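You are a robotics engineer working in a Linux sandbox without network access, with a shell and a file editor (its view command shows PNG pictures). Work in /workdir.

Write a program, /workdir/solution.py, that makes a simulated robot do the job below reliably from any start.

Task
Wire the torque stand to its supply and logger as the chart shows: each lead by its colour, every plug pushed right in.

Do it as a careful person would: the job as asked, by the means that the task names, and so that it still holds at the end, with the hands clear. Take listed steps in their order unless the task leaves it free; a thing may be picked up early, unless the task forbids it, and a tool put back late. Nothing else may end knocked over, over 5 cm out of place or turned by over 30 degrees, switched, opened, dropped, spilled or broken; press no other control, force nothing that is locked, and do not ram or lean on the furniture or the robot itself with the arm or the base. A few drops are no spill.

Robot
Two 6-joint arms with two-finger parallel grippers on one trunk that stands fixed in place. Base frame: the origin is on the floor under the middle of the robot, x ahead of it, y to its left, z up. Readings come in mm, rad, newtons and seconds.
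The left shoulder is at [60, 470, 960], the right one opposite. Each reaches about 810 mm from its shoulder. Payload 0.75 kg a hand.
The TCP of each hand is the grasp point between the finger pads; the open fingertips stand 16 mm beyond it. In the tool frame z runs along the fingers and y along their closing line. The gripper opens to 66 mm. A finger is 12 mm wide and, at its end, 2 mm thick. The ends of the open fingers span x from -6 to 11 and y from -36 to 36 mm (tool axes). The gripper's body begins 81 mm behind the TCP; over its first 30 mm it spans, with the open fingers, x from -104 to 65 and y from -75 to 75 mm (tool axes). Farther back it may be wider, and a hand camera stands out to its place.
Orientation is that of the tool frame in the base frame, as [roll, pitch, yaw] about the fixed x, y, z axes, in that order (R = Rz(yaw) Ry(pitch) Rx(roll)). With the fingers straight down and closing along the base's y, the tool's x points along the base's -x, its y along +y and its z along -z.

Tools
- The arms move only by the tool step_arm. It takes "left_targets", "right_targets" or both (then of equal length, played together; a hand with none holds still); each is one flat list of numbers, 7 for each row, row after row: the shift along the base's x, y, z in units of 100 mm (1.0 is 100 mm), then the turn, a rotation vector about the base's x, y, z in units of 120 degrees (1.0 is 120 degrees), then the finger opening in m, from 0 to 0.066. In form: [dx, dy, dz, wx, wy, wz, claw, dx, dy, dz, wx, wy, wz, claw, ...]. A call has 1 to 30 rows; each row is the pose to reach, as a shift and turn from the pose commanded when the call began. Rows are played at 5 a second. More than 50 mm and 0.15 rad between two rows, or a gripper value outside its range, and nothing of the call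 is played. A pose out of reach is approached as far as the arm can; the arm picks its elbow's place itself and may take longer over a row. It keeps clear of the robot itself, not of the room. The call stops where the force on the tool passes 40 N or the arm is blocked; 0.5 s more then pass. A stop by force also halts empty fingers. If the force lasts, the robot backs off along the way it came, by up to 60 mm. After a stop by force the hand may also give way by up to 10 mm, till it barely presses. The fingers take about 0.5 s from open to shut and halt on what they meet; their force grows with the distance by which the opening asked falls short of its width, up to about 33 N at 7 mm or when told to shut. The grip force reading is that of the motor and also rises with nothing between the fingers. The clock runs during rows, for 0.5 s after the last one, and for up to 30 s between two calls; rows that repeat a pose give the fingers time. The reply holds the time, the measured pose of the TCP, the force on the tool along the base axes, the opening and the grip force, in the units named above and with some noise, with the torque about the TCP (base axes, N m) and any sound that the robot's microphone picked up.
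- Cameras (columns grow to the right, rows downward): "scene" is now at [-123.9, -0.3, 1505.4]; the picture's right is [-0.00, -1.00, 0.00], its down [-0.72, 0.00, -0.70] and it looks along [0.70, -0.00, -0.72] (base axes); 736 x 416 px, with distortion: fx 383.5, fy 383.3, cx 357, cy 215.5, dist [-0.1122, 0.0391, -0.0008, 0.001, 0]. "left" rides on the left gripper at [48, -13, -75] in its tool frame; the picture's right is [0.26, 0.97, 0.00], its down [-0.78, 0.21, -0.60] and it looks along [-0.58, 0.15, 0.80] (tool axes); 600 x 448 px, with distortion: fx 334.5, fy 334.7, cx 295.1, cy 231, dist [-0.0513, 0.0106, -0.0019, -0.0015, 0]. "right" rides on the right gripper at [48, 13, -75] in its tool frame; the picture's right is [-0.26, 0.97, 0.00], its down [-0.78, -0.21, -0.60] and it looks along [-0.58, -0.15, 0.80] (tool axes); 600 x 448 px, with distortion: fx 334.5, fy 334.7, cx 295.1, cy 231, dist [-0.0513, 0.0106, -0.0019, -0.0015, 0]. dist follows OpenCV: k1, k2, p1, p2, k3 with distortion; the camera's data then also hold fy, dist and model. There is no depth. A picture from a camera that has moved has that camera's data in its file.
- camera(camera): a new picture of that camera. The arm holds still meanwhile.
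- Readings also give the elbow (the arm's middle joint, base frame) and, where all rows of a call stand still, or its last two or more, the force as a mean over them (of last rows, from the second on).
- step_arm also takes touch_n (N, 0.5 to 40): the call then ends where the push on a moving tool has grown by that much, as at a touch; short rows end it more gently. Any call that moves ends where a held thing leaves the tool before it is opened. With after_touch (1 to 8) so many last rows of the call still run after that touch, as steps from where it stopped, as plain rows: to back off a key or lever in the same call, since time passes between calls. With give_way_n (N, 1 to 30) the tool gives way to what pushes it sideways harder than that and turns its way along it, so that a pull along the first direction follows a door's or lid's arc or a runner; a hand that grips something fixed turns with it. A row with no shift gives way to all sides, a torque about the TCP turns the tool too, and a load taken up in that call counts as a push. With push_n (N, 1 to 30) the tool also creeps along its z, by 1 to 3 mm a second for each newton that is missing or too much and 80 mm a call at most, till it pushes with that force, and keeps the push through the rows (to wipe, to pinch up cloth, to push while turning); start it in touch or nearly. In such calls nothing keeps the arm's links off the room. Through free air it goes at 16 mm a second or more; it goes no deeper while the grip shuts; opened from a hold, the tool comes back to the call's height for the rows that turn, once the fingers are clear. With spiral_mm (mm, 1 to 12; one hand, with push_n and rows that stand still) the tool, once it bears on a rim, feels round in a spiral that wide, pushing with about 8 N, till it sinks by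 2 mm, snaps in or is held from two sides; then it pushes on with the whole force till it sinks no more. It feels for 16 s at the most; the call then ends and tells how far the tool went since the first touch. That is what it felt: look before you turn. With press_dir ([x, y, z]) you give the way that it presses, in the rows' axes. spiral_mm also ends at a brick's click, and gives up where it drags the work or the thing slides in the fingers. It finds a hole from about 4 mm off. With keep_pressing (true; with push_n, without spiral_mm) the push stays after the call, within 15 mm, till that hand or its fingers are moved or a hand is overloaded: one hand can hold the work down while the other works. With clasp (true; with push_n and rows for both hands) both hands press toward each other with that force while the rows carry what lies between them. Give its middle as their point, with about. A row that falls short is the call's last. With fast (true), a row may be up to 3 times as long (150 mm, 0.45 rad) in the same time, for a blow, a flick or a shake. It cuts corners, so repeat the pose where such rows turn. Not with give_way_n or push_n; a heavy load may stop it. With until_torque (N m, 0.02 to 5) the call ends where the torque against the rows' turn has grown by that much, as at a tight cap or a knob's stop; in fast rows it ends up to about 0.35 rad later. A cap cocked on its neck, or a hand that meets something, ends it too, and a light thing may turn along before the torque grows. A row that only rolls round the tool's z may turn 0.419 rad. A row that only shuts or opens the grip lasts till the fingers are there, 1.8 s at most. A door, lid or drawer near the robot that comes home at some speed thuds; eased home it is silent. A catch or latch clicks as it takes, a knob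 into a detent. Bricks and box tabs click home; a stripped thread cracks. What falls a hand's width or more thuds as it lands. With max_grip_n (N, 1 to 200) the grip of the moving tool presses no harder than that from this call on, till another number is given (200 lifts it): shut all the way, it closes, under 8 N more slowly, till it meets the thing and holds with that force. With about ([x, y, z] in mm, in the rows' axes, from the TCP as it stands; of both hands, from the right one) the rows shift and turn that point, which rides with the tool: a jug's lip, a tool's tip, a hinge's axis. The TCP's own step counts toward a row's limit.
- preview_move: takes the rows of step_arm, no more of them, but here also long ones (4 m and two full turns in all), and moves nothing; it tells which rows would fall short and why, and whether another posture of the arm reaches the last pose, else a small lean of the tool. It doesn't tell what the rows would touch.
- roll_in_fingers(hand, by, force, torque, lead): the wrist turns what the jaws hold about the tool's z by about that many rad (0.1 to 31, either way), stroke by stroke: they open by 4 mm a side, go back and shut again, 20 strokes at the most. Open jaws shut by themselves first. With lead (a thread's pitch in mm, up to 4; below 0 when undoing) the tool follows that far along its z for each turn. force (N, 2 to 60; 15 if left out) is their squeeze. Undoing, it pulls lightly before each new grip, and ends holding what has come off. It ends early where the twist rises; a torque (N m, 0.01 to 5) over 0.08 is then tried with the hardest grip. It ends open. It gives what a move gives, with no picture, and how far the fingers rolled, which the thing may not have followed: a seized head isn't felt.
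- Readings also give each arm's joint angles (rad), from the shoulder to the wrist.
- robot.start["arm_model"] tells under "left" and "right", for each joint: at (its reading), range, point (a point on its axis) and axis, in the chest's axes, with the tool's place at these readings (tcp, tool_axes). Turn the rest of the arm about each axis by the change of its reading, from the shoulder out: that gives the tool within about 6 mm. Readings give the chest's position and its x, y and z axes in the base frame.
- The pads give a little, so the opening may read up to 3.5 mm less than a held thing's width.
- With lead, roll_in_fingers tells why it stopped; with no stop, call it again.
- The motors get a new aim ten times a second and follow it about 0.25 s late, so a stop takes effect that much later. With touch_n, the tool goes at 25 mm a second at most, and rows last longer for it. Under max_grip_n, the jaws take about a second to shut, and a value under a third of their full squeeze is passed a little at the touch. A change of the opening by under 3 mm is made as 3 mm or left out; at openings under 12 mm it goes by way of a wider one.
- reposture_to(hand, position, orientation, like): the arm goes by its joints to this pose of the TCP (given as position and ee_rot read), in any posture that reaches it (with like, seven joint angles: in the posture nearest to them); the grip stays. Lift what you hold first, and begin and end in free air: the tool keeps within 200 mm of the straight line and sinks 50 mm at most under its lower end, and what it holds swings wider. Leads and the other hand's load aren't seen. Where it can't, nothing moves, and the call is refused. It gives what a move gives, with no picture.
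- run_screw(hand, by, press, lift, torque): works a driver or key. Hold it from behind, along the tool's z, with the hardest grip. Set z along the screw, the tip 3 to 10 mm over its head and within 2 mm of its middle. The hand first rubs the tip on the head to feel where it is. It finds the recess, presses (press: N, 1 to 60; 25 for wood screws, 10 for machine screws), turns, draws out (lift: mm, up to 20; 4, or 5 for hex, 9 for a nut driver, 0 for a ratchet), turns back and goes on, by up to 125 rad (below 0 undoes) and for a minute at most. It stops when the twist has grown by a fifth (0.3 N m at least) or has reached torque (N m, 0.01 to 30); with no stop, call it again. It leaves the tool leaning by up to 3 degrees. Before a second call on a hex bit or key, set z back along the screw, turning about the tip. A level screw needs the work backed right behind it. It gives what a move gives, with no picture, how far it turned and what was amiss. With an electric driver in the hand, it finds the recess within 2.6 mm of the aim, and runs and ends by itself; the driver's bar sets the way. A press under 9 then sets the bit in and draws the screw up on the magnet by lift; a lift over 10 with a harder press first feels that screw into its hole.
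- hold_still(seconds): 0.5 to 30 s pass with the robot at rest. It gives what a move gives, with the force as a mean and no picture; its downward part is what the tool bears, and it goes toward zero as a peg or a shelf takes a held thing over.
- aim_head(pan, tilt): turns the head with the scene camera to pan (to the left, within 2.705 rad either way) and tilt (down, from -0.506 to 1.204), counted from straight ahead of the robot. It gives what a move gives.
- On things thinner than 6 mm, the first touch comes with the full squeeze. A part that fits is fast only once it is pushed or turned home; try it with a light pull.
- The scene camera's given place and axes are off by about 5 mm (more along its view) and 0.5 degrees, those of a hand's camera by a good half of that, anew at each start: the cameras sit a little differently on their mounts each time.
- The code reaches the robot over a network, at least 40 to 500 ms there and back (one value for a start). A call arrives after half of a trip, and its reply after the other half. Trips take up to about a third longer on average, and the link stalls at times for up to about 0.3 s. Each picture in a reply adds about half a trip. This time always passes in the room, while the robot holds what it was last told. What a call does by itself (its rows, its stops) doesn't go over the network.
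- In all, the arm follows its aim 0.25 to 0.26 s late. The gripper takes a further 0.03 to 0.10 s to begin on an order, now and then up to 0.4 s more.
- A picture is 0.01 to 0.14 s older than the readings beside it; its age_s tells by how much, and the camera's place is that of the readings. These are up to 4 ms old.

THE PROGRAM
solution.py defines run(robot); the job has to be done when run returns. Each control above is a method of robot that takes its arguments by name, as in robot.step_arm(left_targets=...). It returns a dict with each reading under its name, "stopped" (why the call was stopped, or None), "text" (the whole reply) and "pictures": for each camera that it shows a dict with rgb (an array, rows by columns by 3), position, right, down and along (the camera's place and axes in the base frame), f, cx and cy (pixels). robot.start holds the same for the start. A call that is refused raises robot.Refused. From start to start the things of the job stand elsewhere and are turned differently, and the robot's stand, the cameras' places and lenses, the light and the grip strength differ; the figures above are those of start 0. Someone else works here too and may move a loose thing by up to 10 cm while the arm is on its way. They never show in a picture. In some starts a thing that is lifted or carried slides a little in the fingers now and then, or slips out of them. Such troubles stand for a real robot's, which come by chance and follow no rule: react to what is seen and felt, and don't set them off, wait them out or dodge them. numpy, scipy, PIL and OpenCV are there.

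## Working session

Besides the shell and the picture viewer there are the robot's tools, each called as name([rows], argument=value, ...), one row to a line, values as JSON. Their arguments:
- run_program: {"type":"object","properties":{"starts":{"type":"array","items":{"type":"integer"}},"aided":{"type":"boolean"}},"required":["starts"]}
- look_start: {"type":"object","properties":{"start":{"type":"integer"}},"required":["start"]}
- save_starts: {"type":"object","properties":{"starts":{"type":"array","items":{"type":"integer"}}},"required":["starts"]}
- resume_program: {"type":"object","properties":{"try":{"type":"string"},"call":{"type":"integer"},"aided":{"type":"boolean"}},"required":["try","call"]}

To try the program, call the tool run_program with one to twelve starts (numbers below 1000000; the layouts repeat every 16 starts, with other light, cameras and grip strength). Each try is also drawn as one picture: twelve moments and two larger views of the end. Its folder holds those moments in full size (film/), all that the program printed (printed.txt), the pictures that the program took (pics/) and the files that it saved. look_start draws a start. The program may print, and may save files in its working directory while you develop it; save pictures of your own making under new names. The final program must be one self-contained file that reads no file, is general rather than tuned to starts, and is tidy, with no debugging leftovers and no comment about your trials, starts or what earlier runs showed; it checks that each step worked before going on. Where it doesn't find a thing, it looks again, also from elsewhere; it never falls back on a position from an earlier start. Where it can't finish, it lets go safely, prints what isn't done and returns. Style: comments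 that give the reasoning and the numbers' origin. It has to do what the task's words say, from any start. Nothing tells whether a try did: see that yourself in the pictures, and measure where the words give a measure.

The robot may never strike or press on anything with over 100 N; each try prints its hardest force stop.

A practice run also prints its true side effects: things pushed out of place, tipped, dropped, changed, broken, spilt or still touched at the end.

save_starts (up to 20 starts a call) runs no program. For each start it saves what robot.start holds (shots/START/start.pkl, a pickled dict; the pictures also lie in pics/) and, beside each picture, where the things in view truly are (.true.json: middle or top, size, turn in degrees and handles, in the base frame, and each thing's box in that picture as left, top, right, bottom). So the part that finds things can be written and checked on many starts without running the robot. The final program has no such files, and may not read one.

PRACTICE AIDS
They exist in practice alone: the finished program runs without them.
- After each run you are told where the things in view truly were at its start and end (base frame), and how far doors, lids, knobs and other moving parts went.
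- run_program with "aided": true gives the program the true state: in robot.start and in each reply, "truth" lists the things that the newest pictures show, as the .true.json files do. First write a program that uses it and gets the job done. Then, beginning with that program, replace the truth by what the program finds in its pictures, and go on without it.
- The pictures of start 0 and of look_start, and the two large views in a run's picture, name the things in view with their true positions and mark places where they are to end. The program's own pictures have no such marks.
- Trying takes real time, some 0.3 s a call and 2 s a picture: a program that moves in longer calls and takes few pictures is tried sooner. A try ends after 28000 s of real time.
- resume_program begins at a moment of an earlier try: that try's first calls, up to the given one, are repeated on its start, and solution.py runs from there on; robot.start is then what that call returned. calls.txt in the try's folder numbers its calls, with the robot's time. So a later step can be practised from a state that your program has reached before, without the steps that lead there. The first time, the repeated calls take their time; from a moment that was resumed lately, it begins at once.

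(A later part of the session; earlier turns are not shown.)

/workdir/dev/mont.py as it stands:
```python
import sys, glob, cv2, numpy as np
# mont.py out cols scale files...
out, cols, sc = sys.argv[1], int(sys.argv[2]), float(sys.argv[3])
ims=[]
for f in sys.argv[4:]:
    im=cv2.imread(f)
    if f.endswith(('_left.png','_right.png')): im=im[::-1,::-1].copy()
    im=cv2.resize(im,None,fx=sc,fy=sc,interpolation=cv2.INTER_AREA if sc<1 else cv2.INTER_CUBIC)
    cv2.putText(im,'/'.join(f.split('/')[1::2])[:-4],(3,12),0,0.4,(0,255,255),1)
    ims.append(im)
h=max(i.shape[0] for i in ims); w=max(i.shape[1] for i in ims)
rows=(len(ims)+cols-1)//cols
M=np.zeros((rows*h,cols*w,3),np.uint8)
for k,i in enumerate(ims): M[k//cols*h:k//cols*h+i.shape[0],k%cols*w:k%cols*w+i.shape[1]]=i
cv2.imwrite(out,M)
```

View /workdir/tmp/a.png

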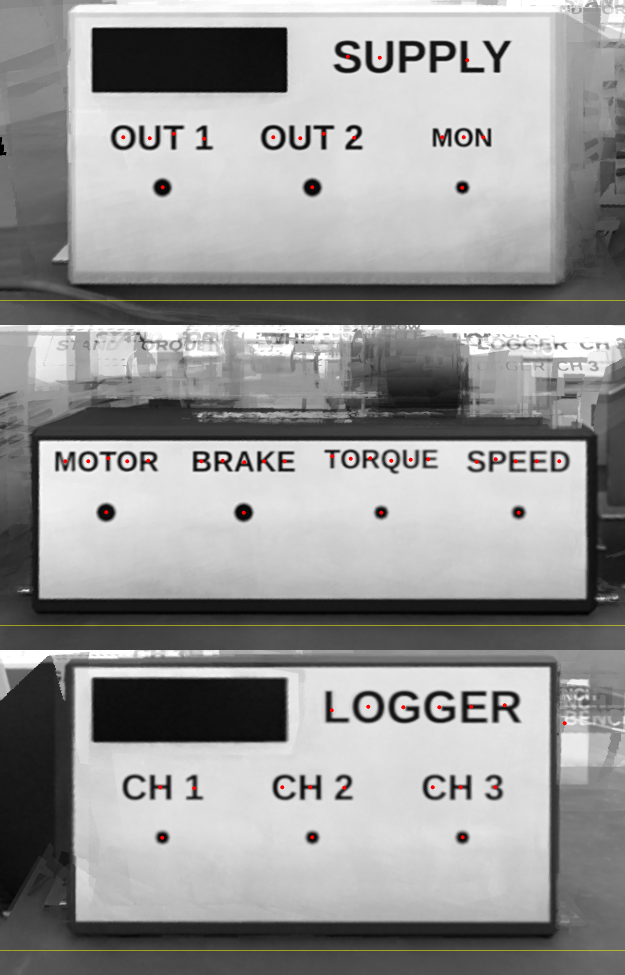

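```bash
mkdir -p /workdir/src && cd /workdir && cat > src/10_head.py <<'E'
"""Wire the torque stand to its supply and logger.

The arms' readings are degrees off, and a socket is less than a millimetre wider than its pin. So the
program first calibrates both arms on the lettering of the three panels, and then steers every grasp
and every insertion by what the hand's camera sees. Lengths are in mm, angles in rad, forces in N.
"""
from collections import namedtuple

import cv2
import numpy as np
from scipy.optimize import least_squares
from scipy.spatial import cKDTree
from scipy.spatial.transform import Rotation

# ---------------------------------------------------------------- the things of the job

BENCH_HEIGHT = 740.0        # nominal; the calibration measures it
SOCKET_HEIGHT = 45.0        # above the bench

# A box's frame stands on the bench under the middle of its panel: x into the box, y left, z up.
# `along` is its nominal place in the row. `marks` are the centroids of its sockets and letters as
# (right, up) on the panel, surveyed from close pictures to about 0.1 mm.
Box = namedtuple("Box", "name along half_width height depth marks")
BOXES = (
    Box("SUPPLY", 262.0, 100.0, 116.0, 150.0, np.array([
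        (-60.0, 45.0), (0.0, 45.0), (60.0, 45.0), (-75.62, 65.04), (-65.03, 64.68), (-55.5, 66.42),
        (-43.39, 64.53), (-15.6, 65.09), (-4.96, 64.73), (4.55, 66.45), (16.69, 64.93), (51.89, 65.11),
        (60.5, 65.04), (68.38, 65.02), (14.1, 97.28), (26.85, 96.98), (61.92, 95.85)])),
    Box("STAND", 0.0, 115.0, 78.0, 150.0, np.array([
        (-82.5, 45.0), (-27.5, 45.0), (27.5, 45.0), (82.5, 45.0), (-98.85, 65.57), (-89.71, 65.47),
        (-81.76, 66.6), (-74.1, 65.47), (-65.74, 65.79), (-44.54, 65.44), (-35.91, 65.78), (-27.26, 65.13),
        (-19.27, 65.44), (-11.11, 65.44), (7.96, 67.42), (15.25, 66.41), (23.04, 66.7), (31.57, 65.68),
        (39.39, 66.08), (46.35, 66.38), (65.62, 65.39), (73.38, 66.25), (81.34, 65.44), (89.62, 65.43),
        (98.72, 65.44)])),
    Box("LOGGER", -262.0, 100.0, 116.0, 150.0, np.array([
        (-60.0, 45.0), (0.0, 45.0), (60.0, 45.0), (-60.82, 65.1), (-47.36, 64.62), (-12.01, 65.14),
        (-0.8, 65.12), (12.65, 64.95), (48.01, 65.12), (59.24, 65.12), (73.15, 65.03), (7.75, 95.85),
        (22.36, 97.36), (36.37, 97.19), (50.69, 97.17), (63.56, 97.34), (76.93, 97.81)])),
)

# Each socket as its box and its number among that box's marks.
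SOCKETS = {
    "SUPPLY OUT 1": (0, 0), "SUPPLY OUT 2": (0, 1), "SUPPLY MON": (0, 2),
    "STAND MOTOR": (1, 0), "STAND BRAKE": (1, 1), "STAND TORQUE": (1, 2), "STAND SPEED": (1, 3),
    "LOGGER CH 1": (2, 0), "LOGGER CH 2": (2, 1), "LOGGER CH 3": (2, 2),
}

CHART = {
    "red": ("SUPPLY OUT 1", "STAND MOTOR"),
    "blue": ("SUPPLY OUT 2", "STAND BRAKE"),
    "black": ("SUPPLY MON", "LOGGER CH 1"),
    "yellow": ("STAND SPEED", "LOGGER CH 2"),
    "white": ("STAND TORQUE", "LOGGER CH 3"),
}


class Trouble(Exception):
    """A step did not work out; the job goes on from a fresh look."""

E
cat > src/20_geom.py <<'E'

# ---------------------------------------------------------------- geometry

X, Y, Z = np.eye(3)


def turn(vector):
    """The rotation matrix of a rotation vector."""
    return cv2.Rodrigues(np.asarray(vector, float))[0]


def turn_vector(matrix):
    return Rotation.from_matrix(matrix).as_rotvec()


def nearest_rotation(columns):
    u, _, v = np.linalg.svd(np.array(columns, float).T)
    return u @ v


def norm(vector):
    return float(np.linalg.norm(vector))


def wrap(angle):
    return (angle + np.pi) % (2 * np.pi) - np.pi


class Pose:
    """A place and its axes. `a @ b` chains two poses, and `a(points)` takes points out of a's frame."""

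    def __init__(self, p=(0, 0, 0), R=np.eye(3)):
        self.p, self.R = np.array(p, float), R

    def __matmul__(self, other):
        return Pose(self(other.p), self.R @ other.R)

    def __call__(self, points):
        return np.asarray(points, float) @ self.R.T + self.p

    def inverse(self):
        return Pose(-self.p @ self.R, self.R.T)

    def shifted(self, by):
        return Pose(self.p + by, self.R)

    @property
    def yaw(self):
        return float(np.arctan2(self.R[1, 0], self.R[0, 0]))


def nudge(six):
    """A small pose from three shifts and a rotation vector."""
    return Pose(six[:3], turn(six[3:]))


def flat_pose(x, y, z, yaw):
    return Pose((x, y, z), turn(Z * yaw))


def hand_axes(tilt, roll=0.0):
    """Fingers down and tilted forward to +x, the camera behind them; then rolled about x."""
    return turn(X * roll) @ turn(-Y * tilt) @ np.diag([-1.0, 1.0, -1.0])


def robust_fit(residuals, start, scale):
    return least_squares(residuals, start, loss="cauchy", f_scale=scale, max_nfev=25).x


class View:
    """A picture with its lens and the pose of its camera (x right, y down, z along the view)."""

    def __init__(self, picture):
        self.rgb = np.asarray(picture["rgb"], np.float32)
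        self.pose = Pose(picture["position"], nearest_rotation([picture[k] for k in ("right", "down", "along")]))
        self.focal = np.array([picture["f"], picture.get("fy", picture["f"])], float)
        self.centre = np.array([picture["cx"], picture["cy"]], float)
        self.dist = np.array(picture.get("dist", np.zeros(5)), float)

    def project(self, points, pose=None):
        pose = pose or self.pose
        local = (np.asarray(points, float) - pose.p) @ pose.R
        # Far outside the picture the lens polynomial means nothing, so points there are held at bay.
        x, y = (np.clip(local[..., i] / np.maximum(local[..., 2], 1.0), -2.0, 2.0) for i in (0, 1))
        k1, k2, p1, p2, k3 = self.dist
        r2 = x * x + y * y
        near = np.minimum(r2, 2.5)
        gain = 1 + near * (k1 + near * (k2 + near * k3))
        return np.stack([x * gain + 2 * p1 * x * y + p2 * (r2 + 2 * x * x),
                         y * gain + 2 * p2 * x * y + p1 * (r2 + 2 * y * y)], -1) * self.focal + self.centre

    def rays(self, pixels):
        matrix = np.array([[self.focal[0], 0, self.centre[0]], [0, self.focal[1], self.centre[1]], [0, 0, 1]])
        flat = cv2.undistortPointsIter(np.asarray(pixels, float).reshape(-1, 1, 2), matrix, self.dist,
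                                       None, None, (cv2.TERM_CRITERIA_COUNT, 20, 0)).reshape(-1, 2)
        return np.c_[flat, np.ones(len(flat))] @ self.pose.R.T

    def sample(self, pixels, image=None):
        """The colours at a 2-D array of pixel places; nan outside the picture."""
        pixels = np.asarray(pixels, np.float32)
        return cv2.remap(self.rgb if image is None else image, pixels, None, cv2.INTER_LINEAR,
                         borderValue=(np.nan,) * 3)


class Chain:
    """The six joints of one arm, from the model that the robot gives."""

    USED = [0, 1, 3, 4, 5, 6]       # the model's third joint is a dummy

    def __init__(self, start, hand):
        model = start["arm_model"][hand]
        chest = Pose(start["chest position"], nearest_rotation(start["chest axes"]))
        self.at = np.array(model["at"])[self.USED]
        self.range = np.array(model["range"])[self.USED]
        self.points = chest(np.array(model["point"])[self.USED])
        axes = np.array(model["axis"])[self.USED] @ chest.R.T
        self.axes = axes / np.linalg.norm(axes, axis=1, keepdims=True)
        self.tool = chest @ Pose(model["tcp"], nearest_rotation(model["tool_axes"]))

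    def links(self, q):
        """How each link has moved from the model's posture."""
        moved, out = Pose(), []
        for axis, point, angle in zip(self.axes, self.points, q - self.at):
            R = turn(axis * angle)
            moved = moved @ Pose(point - R @ point, R)
            out.append(moved)
        return out

    def pose(self, q):
        return self.links(q)[-1] @ self.tool

    def jacobian(self, q):
        """The tool's pose and how it shifts and turns with each joint."""
        links = self.links(q)
        tool = links[-1] @ self.tool
        axes = np.array([link.R @ axis for link, axis in zip(links, self.axes)])
        points = np.array([link(point) for link, point in zip(links, self.points)])
        return tool, np.vstack([np.cross(axes, tool.p - points).T, axes.T])

    def solve(self, goal, q):
        """The joints nearest to q that give the pose, or None."""
        weight = np.array([1, 1, 1, 200, 200, 200.0])       # a turn counts as at the hand's length
        for _ in range(40):
            tool, J = self.jacobian(q)
            error = weight * np.r_[goal.p - tool.p, turn_vector(goal.R @ tool.R.T)]
            if norm(error) < 0.02:
                return q
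            J = weight[:, None] * J
            step = np.linalg.solve(J.T @ J + 0.05 * np.eye(6), J.T @ error)
            q = q + step * min(1.0, 0.4 / np.abs(step).max())
        return None

    def posture(self, goal):
        """The joints for a pose with the elbow up and the wrist bent downward, or None.

        All work is done in this one family of postures, so no move has to cross the straight wrist.
        """
        wrist = goal.p - goal.R[:, 2] * norm(self.tool.p - self.points[4])
        reach = wrist - self.points[1]
        if norm(reach) > norm(self.points[2] - self.points[1]) + norm(self.points[4] - self.points[2]) - 8:
            return None
        q = np.array([0, 0.4, 1.8, 0, 0.8, 0])
        ahead = self.links(q)[3](self.points[4]) - self.points[1]
        q[0] = self.axes[0, 2] * wrap(np.arctan2(reach[1], reach[0]) - np.arctan2(ahead[1], ahead[0]))
        q[5] = q[0]
        q = self.solve(goal, q)
        if q is None:
            return None
        if q[4] < 0:
            q = q * [1, 1, 1, 1, -1, 1] + [0, 0, 0, np.pi, 0, np.pi]
        q = self.solve(goal, wrap(q))
        inside = q is not None and np.all(q > self.range[:, 0] + 0.08) and np.all(q < self.range[:, 1] - 0.08)
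        return q if inside else None

E
cat > src/30_arm.py <<'E'

# ---------------------------------------------------------------- the arms

OPEN = 0.066                # finger openings, in m as the robot takes them
SHUT = 0.0

# Friction holds a joint until its command is this far past it, either way from a middle value that
# gravity sets. These are first guesses; each arm goes on learning them from its own moves.
SLACK_MIDDLE = np.array([0.0, -0.019, -0.005, 0.0, 0.0, 0.0])
SLACK_HALF = np.array([0.0025, 0.017, 0.006, 0.008, 0.005, 0.009])


class Arm:
    """One arm, steered by its joints. Its `grip` frame has the tool's axes and lies between the fingertips' ends."""

    def __init__(self, robot, hand):
        self.robot, self.hand = robot, hand
        self.side = 1 if hand == "left" else -1
        self.chain = Chain(robot.start, hand)
        self.claw = OPEN
        self.take_in(robot.start)
        self.command = self.read_pose
        self.slack_middle, self.slack_half = SLACK_MIDDLE.copy(), SLACK_HALF.copy()
        self.given_mount = self.read_pose.inverse() @ View(robot.start["pictures"][hand]).pose
        # What the calibration finds: the joints' zero errors, the camera's place and the fingertips' place.
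        self.zero = np.zeros(6)
        self.mount = self.given_mount
        self.tips = Pose((4.0, 0.0, 16.0))

    def take_in(self, reply):
        hand = self.hand
        self.reply = reply
        self.read_pose = Pose(reply[hand + "_position"], Rotation.from_euler("xyz", reply[hand + "_ee_rot"]).as_matrix())
        # The pose is given more finely than the joint angles, so these are worked out from it.
        coarse = np.array(reply[hand + "_joint angles"])[Chain.USED]
        fine = self.chain.solve(self.read_pose, coarse)
        self.q = fine if fine is not None and np.abs(fine - coarse).max() < 0.03 else coarse
        self.width = reply[hand + "_width"]
        self.force = np.array(reply.get(hand + "_mean force", reply[hand + "_ft_force"]), float)

    def grip(self, q=None):
        return self.chain.pose((self.q if q is None else q) + self.zero) @ self.tips

    def joints_for(self, grip, near=None):
        """The joint readings at which the fingertips truly have this pose, or None."""
        tool = grip @ self.tips.inverse()
        q = self.chain.posture(tool) if near is None else self.chain.solve(tool, near + self.zero)
        return None if q is None else q - self.zero

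    def look(self):
        """A picture from the hand, with the calibrated pose of its camera."""
        view = View(self.robot.camera(camera=self.hand)["pictures"][self.hand])
        q = self.chain.solve(view.pose @ self.given_mount.inverse(), self.q)
        view.arm, view.q = self, self.q if q is None else q
        view.pose = self.chain.pose(view.q + self.zero) @ self.mount
        return view

    def play(self, commands, rest=2, **options):
        """Send joint commands as rows of step_arm; `rest` rows more let the arm settle and average the force."""
        poses = [self.chain.pose(q) for q in commands] or [self.command]
        poses += poses[-1:] * rest
        while poses:
            # A row may be 50 mm and 0.15 rad long, and a call 30 rows.
            batch, last = [], self.command
            while poses and len(batch) < 30:
                shift, rotation = poses[0].p - last.p, turn_vector(poses[0].R @ last.R.T)
                part = min(1.0, 48 / (norm(shift) + 1e-9), 0.14 / (norm(rotation) + 1e-9))
                last = poses.pop(0) if part == 1 else Pose(last.p + part * shift, turn(part * rotation) @ last.R)
                batch.append(last)
            rows = [np.r_[(pose.p - self.command.p) / 100, turn_vector(pose.R @ self.command.R.T) / np.radians(120),
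                          self.claw] for pose in batch]
            targets = [round(float(value), 7) for value in np.concatenate(rows)]
            self.take_in(self.robot.step_arm(**{self.hand + "_targets": targets}, **options))
            if self.reply["stopped"]:
                self.command = self.read_pose
                return False
            self.command = last
        return True

    def move(self, path, learn=True):
        """Go through joint postures. Each command leads its joint by the slack in the way that it moves."""
        commands, before = [], self.q
        for q in path:
            way = np.clip((q - before) / 0.0007, -1, 1)
            lead = self.slack_middle + way * self.slack_half
            count = int(np.ceil(max(np.abs(q - before).max() / 0.1, 1e-6)))
            commands += [before + (q - before) * i / count + lead for i in range(1, count + 1)]
            before = q
        began = path[-2] if len(path) > 1 else self.q
        if not self.play(commands):
            raise Trouble(f"the {self.hand} arm was stopped: {self.reply['stopped']}")
        if learn:
            # A joint that has moved rests at the edge of its slack, which shows where that edge is.
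            moved = (np.abs(way) == 1) & ((self.q - began) * way > 0.002)
            surprise = np.clip(commands[-1] - self.q - lead, -0.015, 0.015) * moved
            self.slack_middle += 0.25 * surprise
            self.slack_half = np.maximum(self.slack_half + 0.15 * surprise * way, 0.001)

    def line(self, goal, start=None, step=20.0):
        """The postures along a straight line to a pose of the grip."""
        q = self.q if start is None else start
        here = self.grip(q)
        rotation = turn_vector(goal.R @ here.R.T)
        count = int(np.ceil(max(norm(goal.p - here.p) / step, norm(rotation) / 0.15, 1e-6)))
        path = []
        for part in np.arange(1, count + 1) / count:
            q = self.joints_for(Pose(here.p + part * (goal.p - here.p), turn(part * rotation) @ here.R), q)
            if q is None:
                raise Trouble(f"the {self.hand} arm does not reach")
            path.append(q)
        return path

    def slide(self, goal, step=20.0, learn=True):
        self.move(self.line(goal, step=step), learn)

    def set_claw(self, opening):
        self.claw = opening
        self.play([], rest=4)

    def park(self):
        """Out to the side and up, clear of the bench and of the head's view."""
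        self.move([self.joints_for(Pose((250, 480 * self.side, 1060), hand_axes(0.0)))])

E
cat > src/40_boxes.py <<'E'

# ---------------------------------------------------------------- finding the boxes


def panel_points(right_up):
    right_up = np.asarray(right_up, float).reshape(-1, 2)
    return np.c_[np.zeros(len(right_up)), -right_up[:, 0], right_up[:, 1]]


def box_pattern(box):
    """Points in a box's frame that look light (1) or dark (0) from the head: the panel and what borders it."""
    edge, top = box.half_width, box.height

    def patch(value, xs, ys, zs):
        grid = np.stack(np.meshgrid(xs, ys, zs), -1).reshape(-1, 3)
        return np.c_[grid, np.full(len(grid), value)]

    across = np.linspace(12 - edge, edge - 12, 9)
    parts = [patch(1, [0], across, [17, 28, 54]), patch(1, [0], [12 - edge, edge - 12], [23, 35, 45]),
             patch(0, [-3, -12], across, [0]), patch(0, [0], [-edge - 7, edge + 7], [10, 20, 30])]
    if box.name != "STAND":
        parts += [patch(0, [0], [22, 40, 58, 76], [96]), patch(1, [0], across[:4], [80])]
    parts.append(patch(box.name == "SUPPLY", [10, 25], across, [top]))
    return np.vstack(parts)


def find_boxes(view):
    """The poses of the three boxes from the head's picture, to about a centimetre, and how well they match."""
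    light = cv2.GaussianBlur(np.sqrt(view.rgb.min(2)), (0, 0), 0.8)
    patterns = [box_pattern(box) for box in BOXES]

    def match(index, places, yaw):
        pattern = patterns[index]
        points = np.c_[places, np.full(len(places), BENCH_HEIGHT)][:, None] + pattern[:, :3] @ turn(Z * yaw).T
        seen = np.nan_to_num(view.sample(view.project(points), light))
        seen -= seen.mean(1, keepdims=True)
        wanted = pattern[:, 3] - pattern[:, 3].mean()
        return seen @ wanted / (norm(wanted) * np.sqrt((seen ** 2).sum(1) + len(wanted)))

    def grid(xs, ys):
        return np.stack(np.meshgrid(xs, ys), -1).reshape(-1, 2)

    # First the row as a whole, over all that the arms could reach, then each box by itself.
    places, best = grid(np.arange(340, 700, 8.0), np.arange(-240, 241, 12.0)), (-np.inf,)
    for yaw in np.radians(np.arange(-24, 25, 3)):
        left = turn(Z * yaw)[:2, 1]
        score = sum(match(i, places + box.along * left, yaw) for i, box in enumerate(BOXES))
        if score.max() > best[0]:
            best = (score.max(), places[score.argmax()], yaw, left)
    _, middle, row_yaw, left = best
    poses, scores = [], []
    for i, box in enumerate(BOXES):
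        places = middle + box.along * left + grid(np.arange(-30, 31, 1.5), np.arange(-40, 41, 2.0))
        yaws = row_yaw + np.radians(np.arange(-6, 6.1, 1.5))
        score = np.array([match(i, places, yaw) for yaw in yaws])
        a, b = np.unravel_index(score.argmax(), score.shape)
        poses.append(flat_pose(*places[b], BENCH_HEIGHT, yaws[a]))
        scores.append(score.max())
    return poses, min(scores)


def dark_marks(view):
    """The centroids of small dark marks on a light, colourless ground: letters and sockets."""
    grey = view.rgb.mean(2)
    disk = cv2.getStructuringElement(cv2.MORPH_ELLIPSE, (25, 25))
    ground = cv2.blur(cv2.morphologyEx(cv2.GaussianBlur(grey, (0, 0), 1), cv2.MORPH_CLOSE, disk), (5, 5))
    ink = np.clip((0.85 - grey / (ground + 1)) / 0.5, 0, 1)
    dark = grey < 0.6 * cv2.dilate(ground, np.ones((5, 5)))
    _, labels, stats, _ = cv2.connectedComponentsWithStats(dark.astype(np.uint8))
    marks = []
    for label, (x, y, w, h, area) in enumerate(stats):
        if not 8 <= area <= 1500 or max(w, h) > 70 or min(x, y, grey.shape[1] - x - w, grey.shape[0] - y - h) < 4:
            continue
        window = np.s_[y - 4:y + h + 4, x - 4:x + w + 4]
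        own = (labels[window] == label).astype(np.uint8)
        near, wide = (cv2.dilate(own, np.ones((size, size))) > 0 for size in (3, 7))
        ring = view.rgb[window][wide & ~near & (labels[window] == 0)]
        if len(ring) < 5:
            continue
        around = np.median(ring, 0)
        if around.min() < 40 or around.min() < 0.7 * around.max():
            continue
        weight = ink[window] * near + 1e-9
        rows, columns = np.mgrid[window]
        marks.append((np.average(columns, weights=weight), np.average(rows, weights=weight)))
    return np.array(marks).reshape(-1, 2)


def match_panel(view, marks, box, pose, reach):
    """Which of a panel's marks lie where in the picture, if the panel is within `reach` of `pose`; or None."""
    if len(marks) < 8:
        return None
    local = pose.inverse()
    eye, rays = local(view.pose.p), view.rays(marks) @ local.R.T
    flat = (eye - rays * (eye[0] / np.maximum(rays[:, :1], 1e-3)))[:, 1:] * [-1, 1]
    tree = cKDTree(flat)
    # Every pairing of a seen mark with a known one votes for a shift, at several turns, sizes and shears.
    middle, best = box.marks.mean(0), (0,)
    for angle in np.arange(-0.1, 0.11, 0.02):
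        for size in np.arange(0.88, 1.13, 0.02):
            for shear in (-0.07, 0.0, 0.07):
                known = middle + (box.marks - middle) @ (size * np.array([[1, angle], [shear - angle, 1]]))
                shifts = (flat[:, None] - known).reshape(-1, 2)
                shifts = shifts[np.abs(shifts).max(1) < reach]
                if len(shifts) > 6:
                    votes = np.maximum(0, 1 - ((shifts[:, None] - shifts) ** 2).sum(2) / 6).sum(1)
                    if votes.max() > best[0]:
                        best = (votes.max(), known + shifts[votes.argmax()])
    if best[0] < 5.5:
        return None
    distance, index = tree.query(best[1])
    good, points, six = distance < 2, pose(panel_points(box.marks)), np.zeros(6)
    for gate in (3.0, 1.5, 0.7):
        six = robust_fit(lambda six: np.r_[
            (view.project(points[good], view.pose @ nudge(six)) - marks[index[good]]).ravel(),
            six / [50, 50, 50, 0.25, 0.25, 0.25]], six, gate / 2)
        distance, index = cKDTree(marks).query(view.project(points, view.pose @ nudge(six)))
        good = distance < gate
        if good.sum() < 8:
            return None
    return panel_points(box.marks)[good], marks[index[good]]

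E
cat > src/50_calib.py <<'E'

# ---------------------------------------------------------------- calibration

# What the calibrated readings still miss from one posture to the next, as shifts and turns of the hand.
POSE_NOISE = np.array([0.4, 0.4, 0.4, 0.003, 0.003, 0.003])
PIXEL_NOISE = 0.2


class Calibration:
    """Finds the joints' zero errors, the cameras' mounts and the boxes' poses together, from views of the panels."""

    # How far each may be off: per arm six joints, the camera's shift and its turn; per box x, y and
    # yaw; last the bench's height. The joints' and cameras' figures follow the robot's description.
    SPREAD = np.r_[([0.04] * 6 + [5] * 3 + [0.007] * 3) * 2, [15, 15, 0.04] * 3, 2.0]

    def __init__(self, arms, boxes):
        self.arms, self.first_boxes, self.boxes = arms, boxes, boxes
        self.sightings = []
        self.values = np.zeros(len(self.SPREAD))

    @property
    def bench(self):
        return self.boxes[0].p[2]

    def unpack(self, values):
        values = values * self.SPREAD
        arms = {arm: (part[:6], arm.given_mount @ nudge(part[6:]))
                for arm, part in zip(self.arms, values[:24].reshape(2, 12))}
        boxes = [flat_pose(*(box.p + [x, y, values[-1]]), box.yaw + yaw)
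                 for box, (x, y, yaw) in zip(self.first_boxes, values[24:33].reshape(3, 3))]
        return arms, boxes

    def add(self, view, reach):
        """Take in the panels that a picture shows; tells which they are."""
        marks = dark_marks(view)
        found = {i: match for i, (box, pose) in enumerate(zip(BOXES, self.boxes))
                 if (match := match_panel(view, marks, box, pose, reach)) is not None}
        if found:
            # All marks of a view share the error of its pose, so that part of their misfit counts less.
            points = np.vstack([self.boxes[i](local) for i, (local, _) in found.items()])
            hand = view.arm.grip(view.q)
            spread = np.array([(view.project(points, hand @ nudge(six) @ hand.inverse() @ view.pose)
                                - view.project(points)).ravel() for six in np.diag(POSE_NOISE)])
            covariance = spread.T @ spread + PIXEL_NOISE ** 2 * np.eye(points.size // 3 * 2)
            self.sightings.append((view, found, np.linalg.inv(np.linalg.cholesky(covariance))))
            self.solve()
        return list(found)

    def misfits(self, values):
        arms, boxes = self.unpack(values)
        out = []
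        for view, found, whiten in self.sightings:
            zero, mount = arms[view.arm]
            pose = view.arm.chain.pose(view.q + zero) @ mount
            out.append(whiten @ np.concatenate([(view.project(boxes[i](local), pose) - pixels).ravel()
                                                for i, (local, pixels) in found.items()]))
        return out

    def solve(self):
        self.values = least_squares(lambda values: np.concatenate(self.misfits(values) + [values]),
                                    self.values, max_nfev=8).x
        arms, self.boxes = self.unpack(self.values)
        for arm, (zero, mount) in arms.items():
            arm.zero, arm.mount = zero, mount

E
cat > dev/build.py <<'E'
import sys, glob
# build.py [extra dev files...] -> solution.py
parts=sorted(glob.glob('/workdir/src/*.py'))
txt=''.join(open(p).read() for p in parts).rstrip()+'\n'
open('/workdir/dev/prog.py','w').write(txt)
if sys.argv[1:]==['final']: open('/workdir/solution.py','w').write(txt)
elif sys.argv[1:]: open('/workdir/solution.py','w').write(txt+'\n'+''.join(open('/workdir/dev/'+f).read()+'\n' for f in sys.argv[1:]+['wrap.py']))
E
cat > dev/wrap.py <<'E'
import pickle as _pk, time as _tm, traceback as _tb, builtins as _bi
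_out=[]; _log=[]
def note(*a): _out.append('[%d] '%(len(_log)-1)+" ".join(np.array2string(x,precision=2,suppress_small=True,max_line_width=200) if isinstance(x,np.ndarray) else '%.2f'%x if isinstance(x,(float,np.floating)) else str(x) for x in a))
def print(*a): note('PRINT',*a); _bi.print(*a)
class _Proxy:
    def __init__(s, robot): s._r=robot; s.start=robot.start; s.Refused=robot.Refused; _log.append(('start',None,robot.start)); s.last=robot.start
    def __getattr__(s, name):
        def f(**kw):
            r=getattr(s._r,name)(**kw); s.last=r
            k=dict(r)
            if k.get('pictures'): k['pictures']={c:{**p,'rgb':None} for c,p in k['pictures'].items()}
            _log.append((name,kw,k))
            if r.get('stopped'): note('STOPPED',r['stopped'][:150])
            for l in r.get('text','').split('\n'):
                if any(w in l for w in ('sound','click','thud','heard','microphone','snap')): note('TEXT',l[:200])
            return r
        return f
_run=run
def run(robot):
    t=_tm.time()
    try: _run(_Proxy(robot))
    except Exception: note(_tb.format_exc()); _bi.print(_tb.format_exc()[-600:])
    finally:
        note('real',_tm.time()-t,'cpu',_tm.process_time())
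        _pk.dump(_log,open('log.pkl','wb')); open('out.txt','w').write('\n'.join(_out)+'\n')
E
python3 dev/build.py && cat > dev/t5.py <<'E'
import sys,pickle,time; sys.path.insert(0,'dev')
from prog import *
np.set_printoptions(precision=1,suppress=True,linewidth=200)
for s in range(8):
    L=pickle.load(open(f'runs/004_start{s}/log.pkl','rb')); v=View(L[-1][2]['pictures']['scene']); t=time.time()
    P,sc=find_boxes(v); print(s,[(p.p[:2].round().tolist(),round(np.degrees(p.yaw),1).item()) for p in P],round(sc,2),round(time.time()-t,1))
st=L[0][2]; c=Chain(st,'left'); rng=np.random.default_rng(0); bad=0;n=0; t=time.time()
for i in range(400):
    q=np.array([rng.uniform(-.3,1.5),rng.uniform(-.2,1),rng.uniform(.8,2.5),rng.uniform(-2.5,2.5),rng.uniform(.25,1.6),rng.uniform(-2.8,2.8)]); g=c.pose(q)
    if g.R[2,2]>-.7: continue
    r=c.posture(g); n+=1
    if r is None or np.abs(r-q).max()>.01: bad+=1; print(q,r)
print(bad,n,(time.time()-t)/n)
E
python3 dev/t5.py
```

```text
0 [([530.0, 312.0], 1.5), ([530.0, 52.0], -1.5), ([536.0, -216.0], -1.5)] 0.88 1.1
1 [([472.0, 262.0], 1.5), ([474.0, 2.0], -1.5), ([480.0, -264.0], 0.0)] 0.86 1.1
2 [([516.0, 364.0], 0.0), ([518.0, 104.0], -1.5), ([519.0, -158.0], -1.5)] 0.89 1.1
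3 [([484.0, 214.0], -1.5), ([484.0, -48.0], 0.0), ([488.0, -310.0], -1.5)] 0.87 1.1
4 [([476.0, 308.0], 1.5), ([480.0, 48.0], 0.0), ([485.0, -220.0], 0.0)] 0.91 1.0
5 [([521.0, 208.0], 0.0), ([520.0, -50.0], 0.0), ([522.0, -312.0], -1.5)] 0.88 1.1
6 [([518.0, 254.0], -1.5), ([520.0, -4.0], 0.0), ([524.0, -264.0], -1.5)] 0.82 1.1
7 [([418.0, 310.0], 0.0), ([424.0, 52.0], 0.0), ([434.0, -220.0], 1.5)] 0.87 1.2
0 100 0.0026489758491516115
```

```bash
cd /workdir && cat dev/e8.py; ls runs/010_start0/pics/*.png | tr '\n' ' '; python3 dev/mont.py tmp/a.png 3 0.8 $(ls runs/010_start0/pics/*.png | tail -6)
```

```text
def run(robot):
    g = Rig(robot)
    try:
        g.goto('left', [400, 560, 900], tool_rot(0.3, -0.5)); g.goto('right', [400, -460, 900], tool_rot(-0.3, -0.5))
        for w in (0.066, 0.05, 0.036, 0.026, 0.018, 0.012, 0.):
            for h in ('left','right'):
                g.shift(h, [0,0,0], claw=w, n=5); g.call('camera', camera=h)
        # the left gripper as the right camera sees it
        g.goto('right', [380, -120, 950], tool_rot(1.57, 1.3), claw=0.066)
        for yaw, w in ((0, 0.012), (-1.57, 0.012), (-1.57, 0.066), (-0.8, 0.026), (0.8, 0.026)):
            g.goto('left', [380, 130, 880], tool_rot(yaw, 0), claw=w)
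            g.call('camera', camera='right')
        g.goto('right', [300, -420, 1000], tool_rot(0, 0.4))
        # press shut fingers on the supply's panel and on the bench
        h = 'left'; K = Kin(robot.start, h)
        p = [495, 290, 790]; R = tool_rot(0, 0.8)
        g.goto(h, [440, 290, 830], R, claw=0.)
        g.call('reposture_to', hand=h, position=p, orientation=list(Rot.from_matrix(R).as_euler('xyz')))
        cmd = [np.array(p,float), R]
        q0 = K.ik(*cmd, np.array(g.r[h+'_joint angles'])[J6])
        def to(q):
            p, R = K.fk(q)
            row = g.rows(h, p-cmd[0], R@cmd[1].T, step=5, astep=0.02); cmd[:] = p, R
            r = g.call('step_arm', left_targets=row+row[-7:]*3); r['qc'] = {h: q}; print(r['left_position'], r['left_mean force'])
        for d in (10, 20, 25, 30, 35, 40, 45, 50, 40, 30, 20, 0):
            to(K.ik(np.array(p)+[d,0,d*0.3], R, q0))
            if g.r['stopped']: break
    finally:
        g.save()
runs/010_start0/pics/000_left.png runs/010_start0/pics/000_right.png runs/010_start0/pics/000_scene.png runs/010_start0/pics/005_left.png runs/010_start0/pics/007_right.png runs/010_start0/pics/010_left.png runs/010_start0/pics/012_right.png runs/010_start0/pics/014_left.png runs/010_start0/pics/017_right.png runs/010_start0/pics/019_left.png runs/010_start0/pics/021_right.png runs/010_start0/pics/024_left.png runs/010_start0/pics/026_right.png runs/010_start0/pics/028_left.png runs/010_start0/pics/031_right.png runs/010_start0/pics/033_left.png runs/010_start0/pics/035_right.png runs/010_start0/pics/039_right.png runs/010_start0/pics/042_right.png runs/010_start0/pics/044_right.png runs/010_start0/pics/046_right.png runs/010_start0/pics/049_right.png 
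```

View /workdir/tmp/a.png

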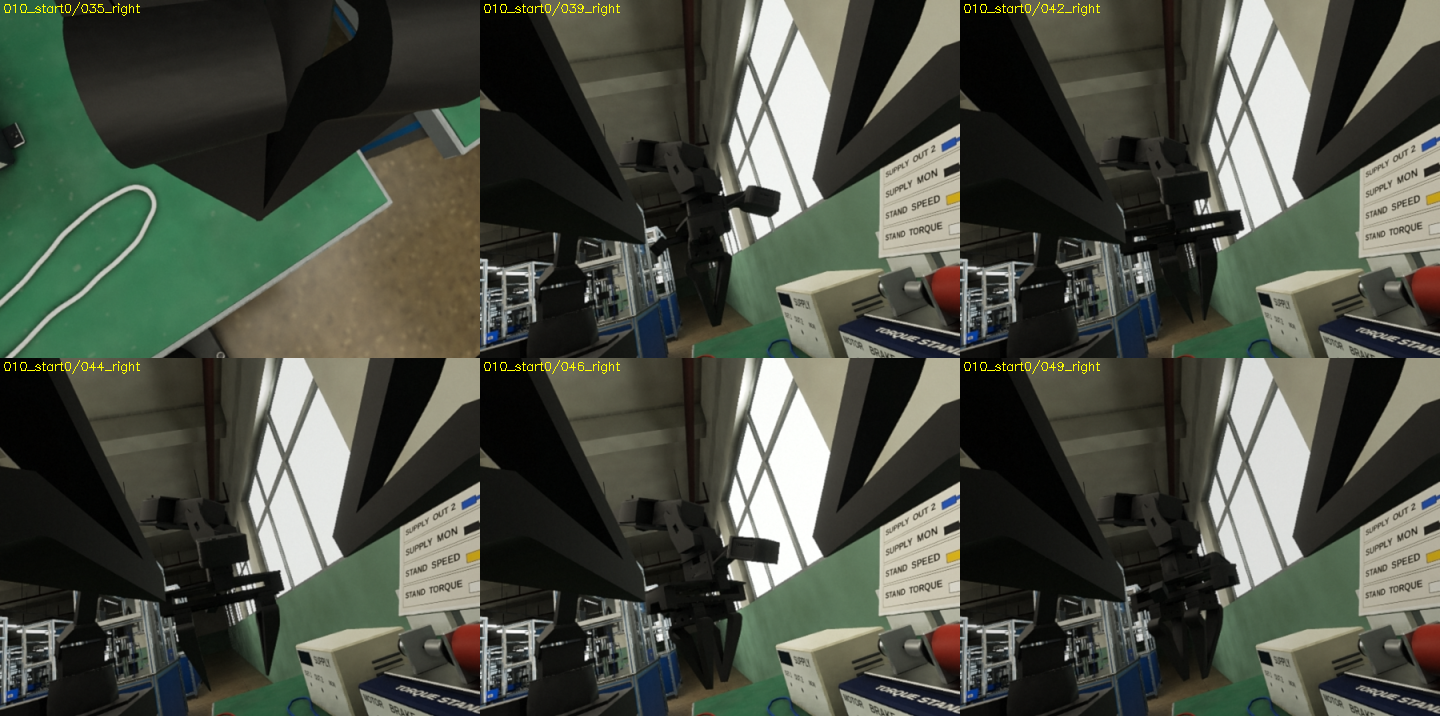

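```bash
cd /workdir && cat > src/60_clear.py <<'E'

# ---------------------------------------------------------------- keeping clear


def hand_points(opening):
    """Points on the hand's outside, in the grip frame, for a finger opening in mm.

    The fingertips' ends are left out, since they are meant to touch. The figures are those of the
    robot's description, and for the fingers those of side views from the other hand.
    """
    half = opening / 2
    slabs = [(-18, -12, 10, half + 10), (-36, -18, 13, half + 18), (-70, -29, 22, half + 27),      # fingers
             (-97, -26, 20, 75), (-127, -26, 20, 75),                                              # rail
             (-82, 28, 52, 36), (-112, 35, 68, 36),                                                # camera
             (-112, -108, -60, 26), (-170, -108, 30, 35)]                                          # bracket
    return np.array([(x, y, z) for z, x0, x1, wide in slabs
                     for x in (x0, (x0 + x1) / 2, x1) for y in np.linspace(-wide, wide, 5)])


def block_distance(points, low, high):
    """How far each point is outside a block; below 0 inside it."""
    out = np.maximum(np.subtract(low, points), np.subtract(points, high))
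    return np.linalg.norm(np.maximum(out, 0), axis=1) + np.minimum(out.max(1), 0)


def box_clearance(points, boxes):
    """The least distance of some points from the boxes, the machine on the stand and the chart behind."""
    least = np.inf
    for box, pose in zip(BOXES, boxes):
        local = pose.inverse()(points)
        blocks = [((0, -box.half_width, -50), (box.depth, box.half_width, box.height))]
        if box.name == "STAND":
            blocks += [((35, -115, -50), (150, 115, 150)), ((150, -330, -50), (400, 330, 500))]
        least = min([least] + [block_distance(local, low, high).min() for low, high in blocks])
    return least

E
cat >> src/50_calib.py <<'E'

# The views for calibrating the left arm; the right one takes them mirrored. Each gives the box (its own
# or the stand), the spot on the panel to the left of its middle, the fingertips' distance and height,
# and the hand's yaw, tilt and roll. They begin far off, and they vary all joints.
CALIBRATION_VIEWS = (
    (0, 0, 125, 75, 0.0, 0.8, 0.0), (0, -20, 95, 50, -0.6, 0.5, 0.0), (0, 30, 65, 45, 0.0, 0.35, 0.35),
    (0, 20, 105, 50, 0.6, 0.9, -0.3), (0, -40, 55, 40, 0.2, 0.3, -0.4), (0, -10, 90, 45, -0.9, 0.8, 0.3),
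    (1, 55, 100, 50, -0.8, 0.6, 0.0), (1, 60, 60, 45, 0.0, 0.4, 0.0), (1, 60, 110, 55, 0.35, 1.0, -0.3),
    (1, 10, 65, 45, -0.3, 0.45, -0.5), (1, 30, 85, 45, -0.5, 0.35, 0.25),
)


def calibrate(arm, calibration):
    """Show the panels to one hand's camera from many postures; tells how many views were of use."""
    good = 0
    for which, spot, distance, height, yaw, tilt, roll in CALIBRATION_VIEWS:
        box = calibration.boxes[1 if which else 1 - arm.side]
        aim = box @ flat_pose(0, spot * arm.side, height, yaw * arm.side)
        # Until two views have told where the panel is, the hand may be 25 mm from where it is thought.
        margin = 20 if good >= 2 else 45
        for back in range(0, 90, 15):
            grip = aim @ Pose((-distance - back, 0, 0), hand_axes(tilt, roll * arm.side))
            if box_clearance(grip(hand_points(66)), calibration.boxes) > margin:
                break
        q = arm.joints_for(grip)
        if q is not None and q[4] > 0.15:
            travel(arm, q, calibration.boxes, margin / 2)
            good += bool(calibration.add(arm.look(), 45 if good < 2 else 20))
    return good

E
cat >> src/60_clear.py <<'E'

def way_is_clear(arm, postures, boxes, margin, floor):
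    """Whether the hand keeps `margin` from the boxes and its fingertips `floor` over the bench between the postures."""
    points, bench = hand_points(max(arm.width, arm.claw * 1000)), boxes[0].p[2]
    for a, b in zip(postures, postures[1:]):
        for part in np.linspace(0, 1, int(np.abs(b - a).max() / 0.06) + 3)[1:-1]:
            grip = arm.grip(a + part * (b - a))
            hand = grip(points)
            if box_clearance(hand, boxes) < margin or min(grip.p[2], hand[:, 2].min()) < bench + floor:
                return False
    return True


def travel(arm, goal, boxes, margin=10.0, floor=25.0):
    """Go to a posture by the joints: directly if that is clear, else by places farther back and higher."""

    def withdrawn(q, back, up):
        grip = arm.grip(q)
        return arm.joints_for(grip.shifted(up * Z - back * boxes[1].R[:, 0]), q) if back or up else q

    for back, up in ((0, 0), (0, 30), (25, 30), (0, 70), (45, 60), (20, 120), (70, 110), (30, 180)):
        between = [withdrawn(q, back, up) for q in (arm.q, goal)]
        if all(q is not None for q in between) and way_is_clear(arm, between, boxes, margin, floor):
            return arm.move(between + [goal] if back or up else [goal])
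    raise Trouble(f"no clear way for the {arm.hand} arm")

E
cat > dev/x1.py <<'E'
def run(robot):
    arms=[Arm(robot,h) for h in ('left','right')]
    for a in arms: a.park()
    robot.aim_head(pan=0.,tilt=0.85)
    r=robot.camera(camera='scene'); scene=View(r['pictures']['scene']); truth=r['truth']
    boxes,sc=find_boxes(scene); note('boxes',*[np.r_[b.p[:2],np.degrees(b.yaw)] for b in boxes],sc)
    cal=Calibration(arms,boxes)
    for a in arms:
        n=calibrate(a,cal); note(a.hand,'views',n,'zero',a.zero*1000,'mount',cal.values[6:12]*5 if a.side>0 else cal.values[18:24]*5,'slack',a.slack_middle*1000,a.slack_half*1000)
        travel(a,a.joints_for(Pose((250,480*a.side,1060),hand_axes(0))),cal.boxes)
    note('boxes',*[np.r_[b.p,np.degrees(b.yaw)] for b in cal.boxes]); note('rms',np.array([m.std() for m in cal.misfits(cal.values)]))
    for a in arms:
        a.set_claw(0.028)
        for t in truth:
            if 'plug' not in t['name'] or (t['centre'][1]>40)!=(a.side>0): continue
            P=flat_pose(*t['centre'],np.radians(t['yaw'])); best=None
            for roll in (0,.2,-.2,.35,-.35):
                G=P@Pose((2,0,-3),hand_axes(0.35,roll)); q=a.joints_for(G)
                if q is not None and q[4]>.2 and box_clearance(G(hand_points(28)),cal.boxes)>6: best=G; break
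            note(t['name'],t['centre'],t['yaw'],None if best is None else roll)
            if best is None: continue
            try:
                travel(a,a.joints_for(best@Pose((0,0,-65))),cal.boxes,3); a.look(); _log[-1][2]['target']=t
                a.slide(best@Pose((0,0,-22))); a.look(); _log[-1][2]['target']=t
                note('   err',(best@Pose((0,0,-22))).inverse()(a.grip().p))
                a.slide(best@Pose((0,0,-65)))
            except (Trouble,TypeError) as e: note(e)
        travel(a,a.joints_for(Pose((250,480*a.side,1060),hand_axes(0))),cal.boxes,3)
E
python3 dev/build.py x1.py; python3 -c "
import json;print([t for t in json.load(open('shots/0/pics/'+sorted(__import__('os').listdir('shots/0/pics'))[-1]))][:3])" 2>&1 | cut -c1-600
```

```text
['time_s', 'things']
```

run_program(starts=[0,7], aided=true)

```text
start 0: the program ran to its end; ended at 168 s after 59 calls; force stops 0; side effects: none; picture: runs/011_start0/film.png
truly, at the start (base frame, mm): red lead middle [357.0, 430.0, 743.0]; red plug middle [374.0, 298.0, 746.0], turned 16.0 degrees; red plug middle [411.0, 309.0, 746.0], turned 16.0 degrees; blue lead middle [491.0, 354.0, 743.0]; blue plug middle [439.0, 232.0, 746.0], turned -26.0 degrees; blue plug middle [473.0, 216.0, 746.0], turned -26.0 degrees; black lead middle [395.0, -9.0, 742.0]; black plug middle [432.0, 109.0, 746.0], turned 32.0 degrees; black plug middle [465.0, 128.0, 746.0], turned 32.0 degrees; yellow lead middle [447.0, -124.0, 743.0]; yellow plug middle [421.0, 3.0, 746.0], turned 3.0 degrees; yellow plug middle [459.0, 5.0, 746.0], turned 3.0 degrees; white lead middle [416.0, -304.0, 743.0]; white plug middle [365.0, -180.0, 746.0], turned 14.0 degrees; white plug middle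 [402.0, -171.0, 746.0], turned 14.0 degrees
truly, at the end (base frame, mm): red lead middle [357.0, 430.0, 743.0]; red plug middle [374.0, 298.0, 746.0], turned 16.0 degrees; red plug middle [411.0, 309.0, 746.0], turned 16.0 degrees; blue lead middle [491.0, 354.0, 743.0]; blue plug middle [439.0, 232.0, 746.0], turned -26.0 degrees; blue plug middle [473.0, 216.0, 746.0], turned -26.0 degrees; black lead middle [395.0, -9.0, 742.0]; black plug middle [432.0, 109.0, 746.0], turned 32.0 degrees; black plug middle [465.0, 128.0, 746.0], turned 32.0 degrees; yellow lead middle [447.0, -124.0, 743.0]; yellow plug middle [421.0, 3.0, 746.0], turned 3.0 degrees; yellow plug middle [459.0, 5.0, 746.0], turned 3.0 degrees; white lead middle [416.0, -304.0, 743.0]; white plug middle [365.0, -180.0, 746.0], turned 14.0 degrees; white plug middle [402.0, -171.0, 746.0], turned 14.0 degrees
ints_for(Pose((250,480*a.side,1060),hand_axes(0))),cal.boxes)
    ~~~~~~^^^^^^^^^^^^^^^^^^^^^^^^^^^^^^^^^^^^^^^^^^^^^^^^^^^^^^^^^^^^^^^^^^^^
  File "solution.py", line 633, in travel
    return arm.move(between + [goal] if back or up else [goal])
           ~~~~~~~~^^^^^^^^^^^^^^^^^^^^^^^^^^^^^^^^^^^^^^^^^^^^
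  File "solution.py", line 324, in move
    raise Trouble(f"the {self.hand} arm was stopped: {self.reply['stopped']}")
<run_path>.Trouble: the right arm was stopped: stopped in row 7 (right hand): the arm was blocked (hand on something outside); the commanded pose is now the measured one

start 7: the program ran to its end; ended at 40 s after 14 calls; force stops 1, the hardest at 62 N; side effects: none; picture: runs/011_start7/film.png
truly, at the start (base frame, mm): red lead middle [255.0, 450.0, 743.0]; red plug middle [272.0, 319.0, 746.0], turned 16.0 degrees; red plug middle [309.0, 329.0, 746.0], turned 16.0 degrees; blue lead middle [384.0, 332.0, 743.0]; blue plug middle [342.0, 202.0, 746.0], turned -10.0 degrees; blue plug middle [379.0, 195.0, 746.0], turned -10.0 degrees; black lead middle [286.0, 12.0, 742.0]; black plug middle [264.0, 173.0, 746.0], turned 11.0 degrees; black plug middle [302.0, 181.0, 746.0], turned 11.0 degrees; yellow lead middle [394.0, -141.0, 743.0]; yellow plug middle [342.0, -33.0, 746.0], turned 35.0 degrees; yellow plug middle [373.0, -11.0, 746.0], turned 35.0 degrees; white lead middle [316.0, -330.0, 743.0]; white plug middle [276.0, -202.0, 746.0], turned 9.0 degrees; white plug middle [314.0, -196.0, 746.0], turned 9.0 degrees
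truly, at the end (base frame, mm): red lead middle [255.0, 450.0, 743.0]; red plug middle [272.0, 319.0, 746.0], turned 16.0 degrees; red plug middle [309.0, 329.0, 746.0], turned 16.0 degrees; blue lead middle [384.0, 332.0, 743.0]; blue plug middle [342.0, 202.0, 746.0], turned -10.0 degrees; blue plug middle [379.0, 195.0, 746.0], turned -10.0 degrees; black lead middle [286.0, 12.0, 742.0]; black plug middle [264.0, 173.0, 746.0], turned 11.0 degrees; black plug middle [302.0, 181.0, 746.0], turned 11.0 degrees; yellow lead middle [394.0, -141.0, 743.0]; yellow plug middle [342.0, -33.0, 746.0], turned 35.0 degrees; yellow plug middle [373.0, -11.0, 746.0], turned 35.0 degrees; white lead middle [316.0, -330.0, 743.0]; white plug middle [276.0, -202.0, 746.0], turned 9.0 degrees; white plug middle [314.0, -196.0, 746.0], turned 9.0 degrees
ate
    travel(arm, q, calibration.boxes, margin / 2)
    ~~~~~~^^^^^^^^^^^^^^^^^^^^^^^^^^^^^^^^^^^^^^^
  File "solution.py", line 633, in travel
    return arm.move(between + [goal] if back or up else [goal])
           ~~~~~~~~^^^^^^^^^^^^^^^^^^^^^^^^^^^^^^^^^^^^^^^^^^^^
  File "solution.py", line 324, in move
    raise Trouble(f"the {self.hand} arm was stopped: {self.reply['stopped']}")
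<run_path>.Trouble: the left arm was stopped: stopped in row 18 (left hand): the force on the tool passed its limit at 62 N (the readings are from after the stop); the commanded pose is now the measured one
```

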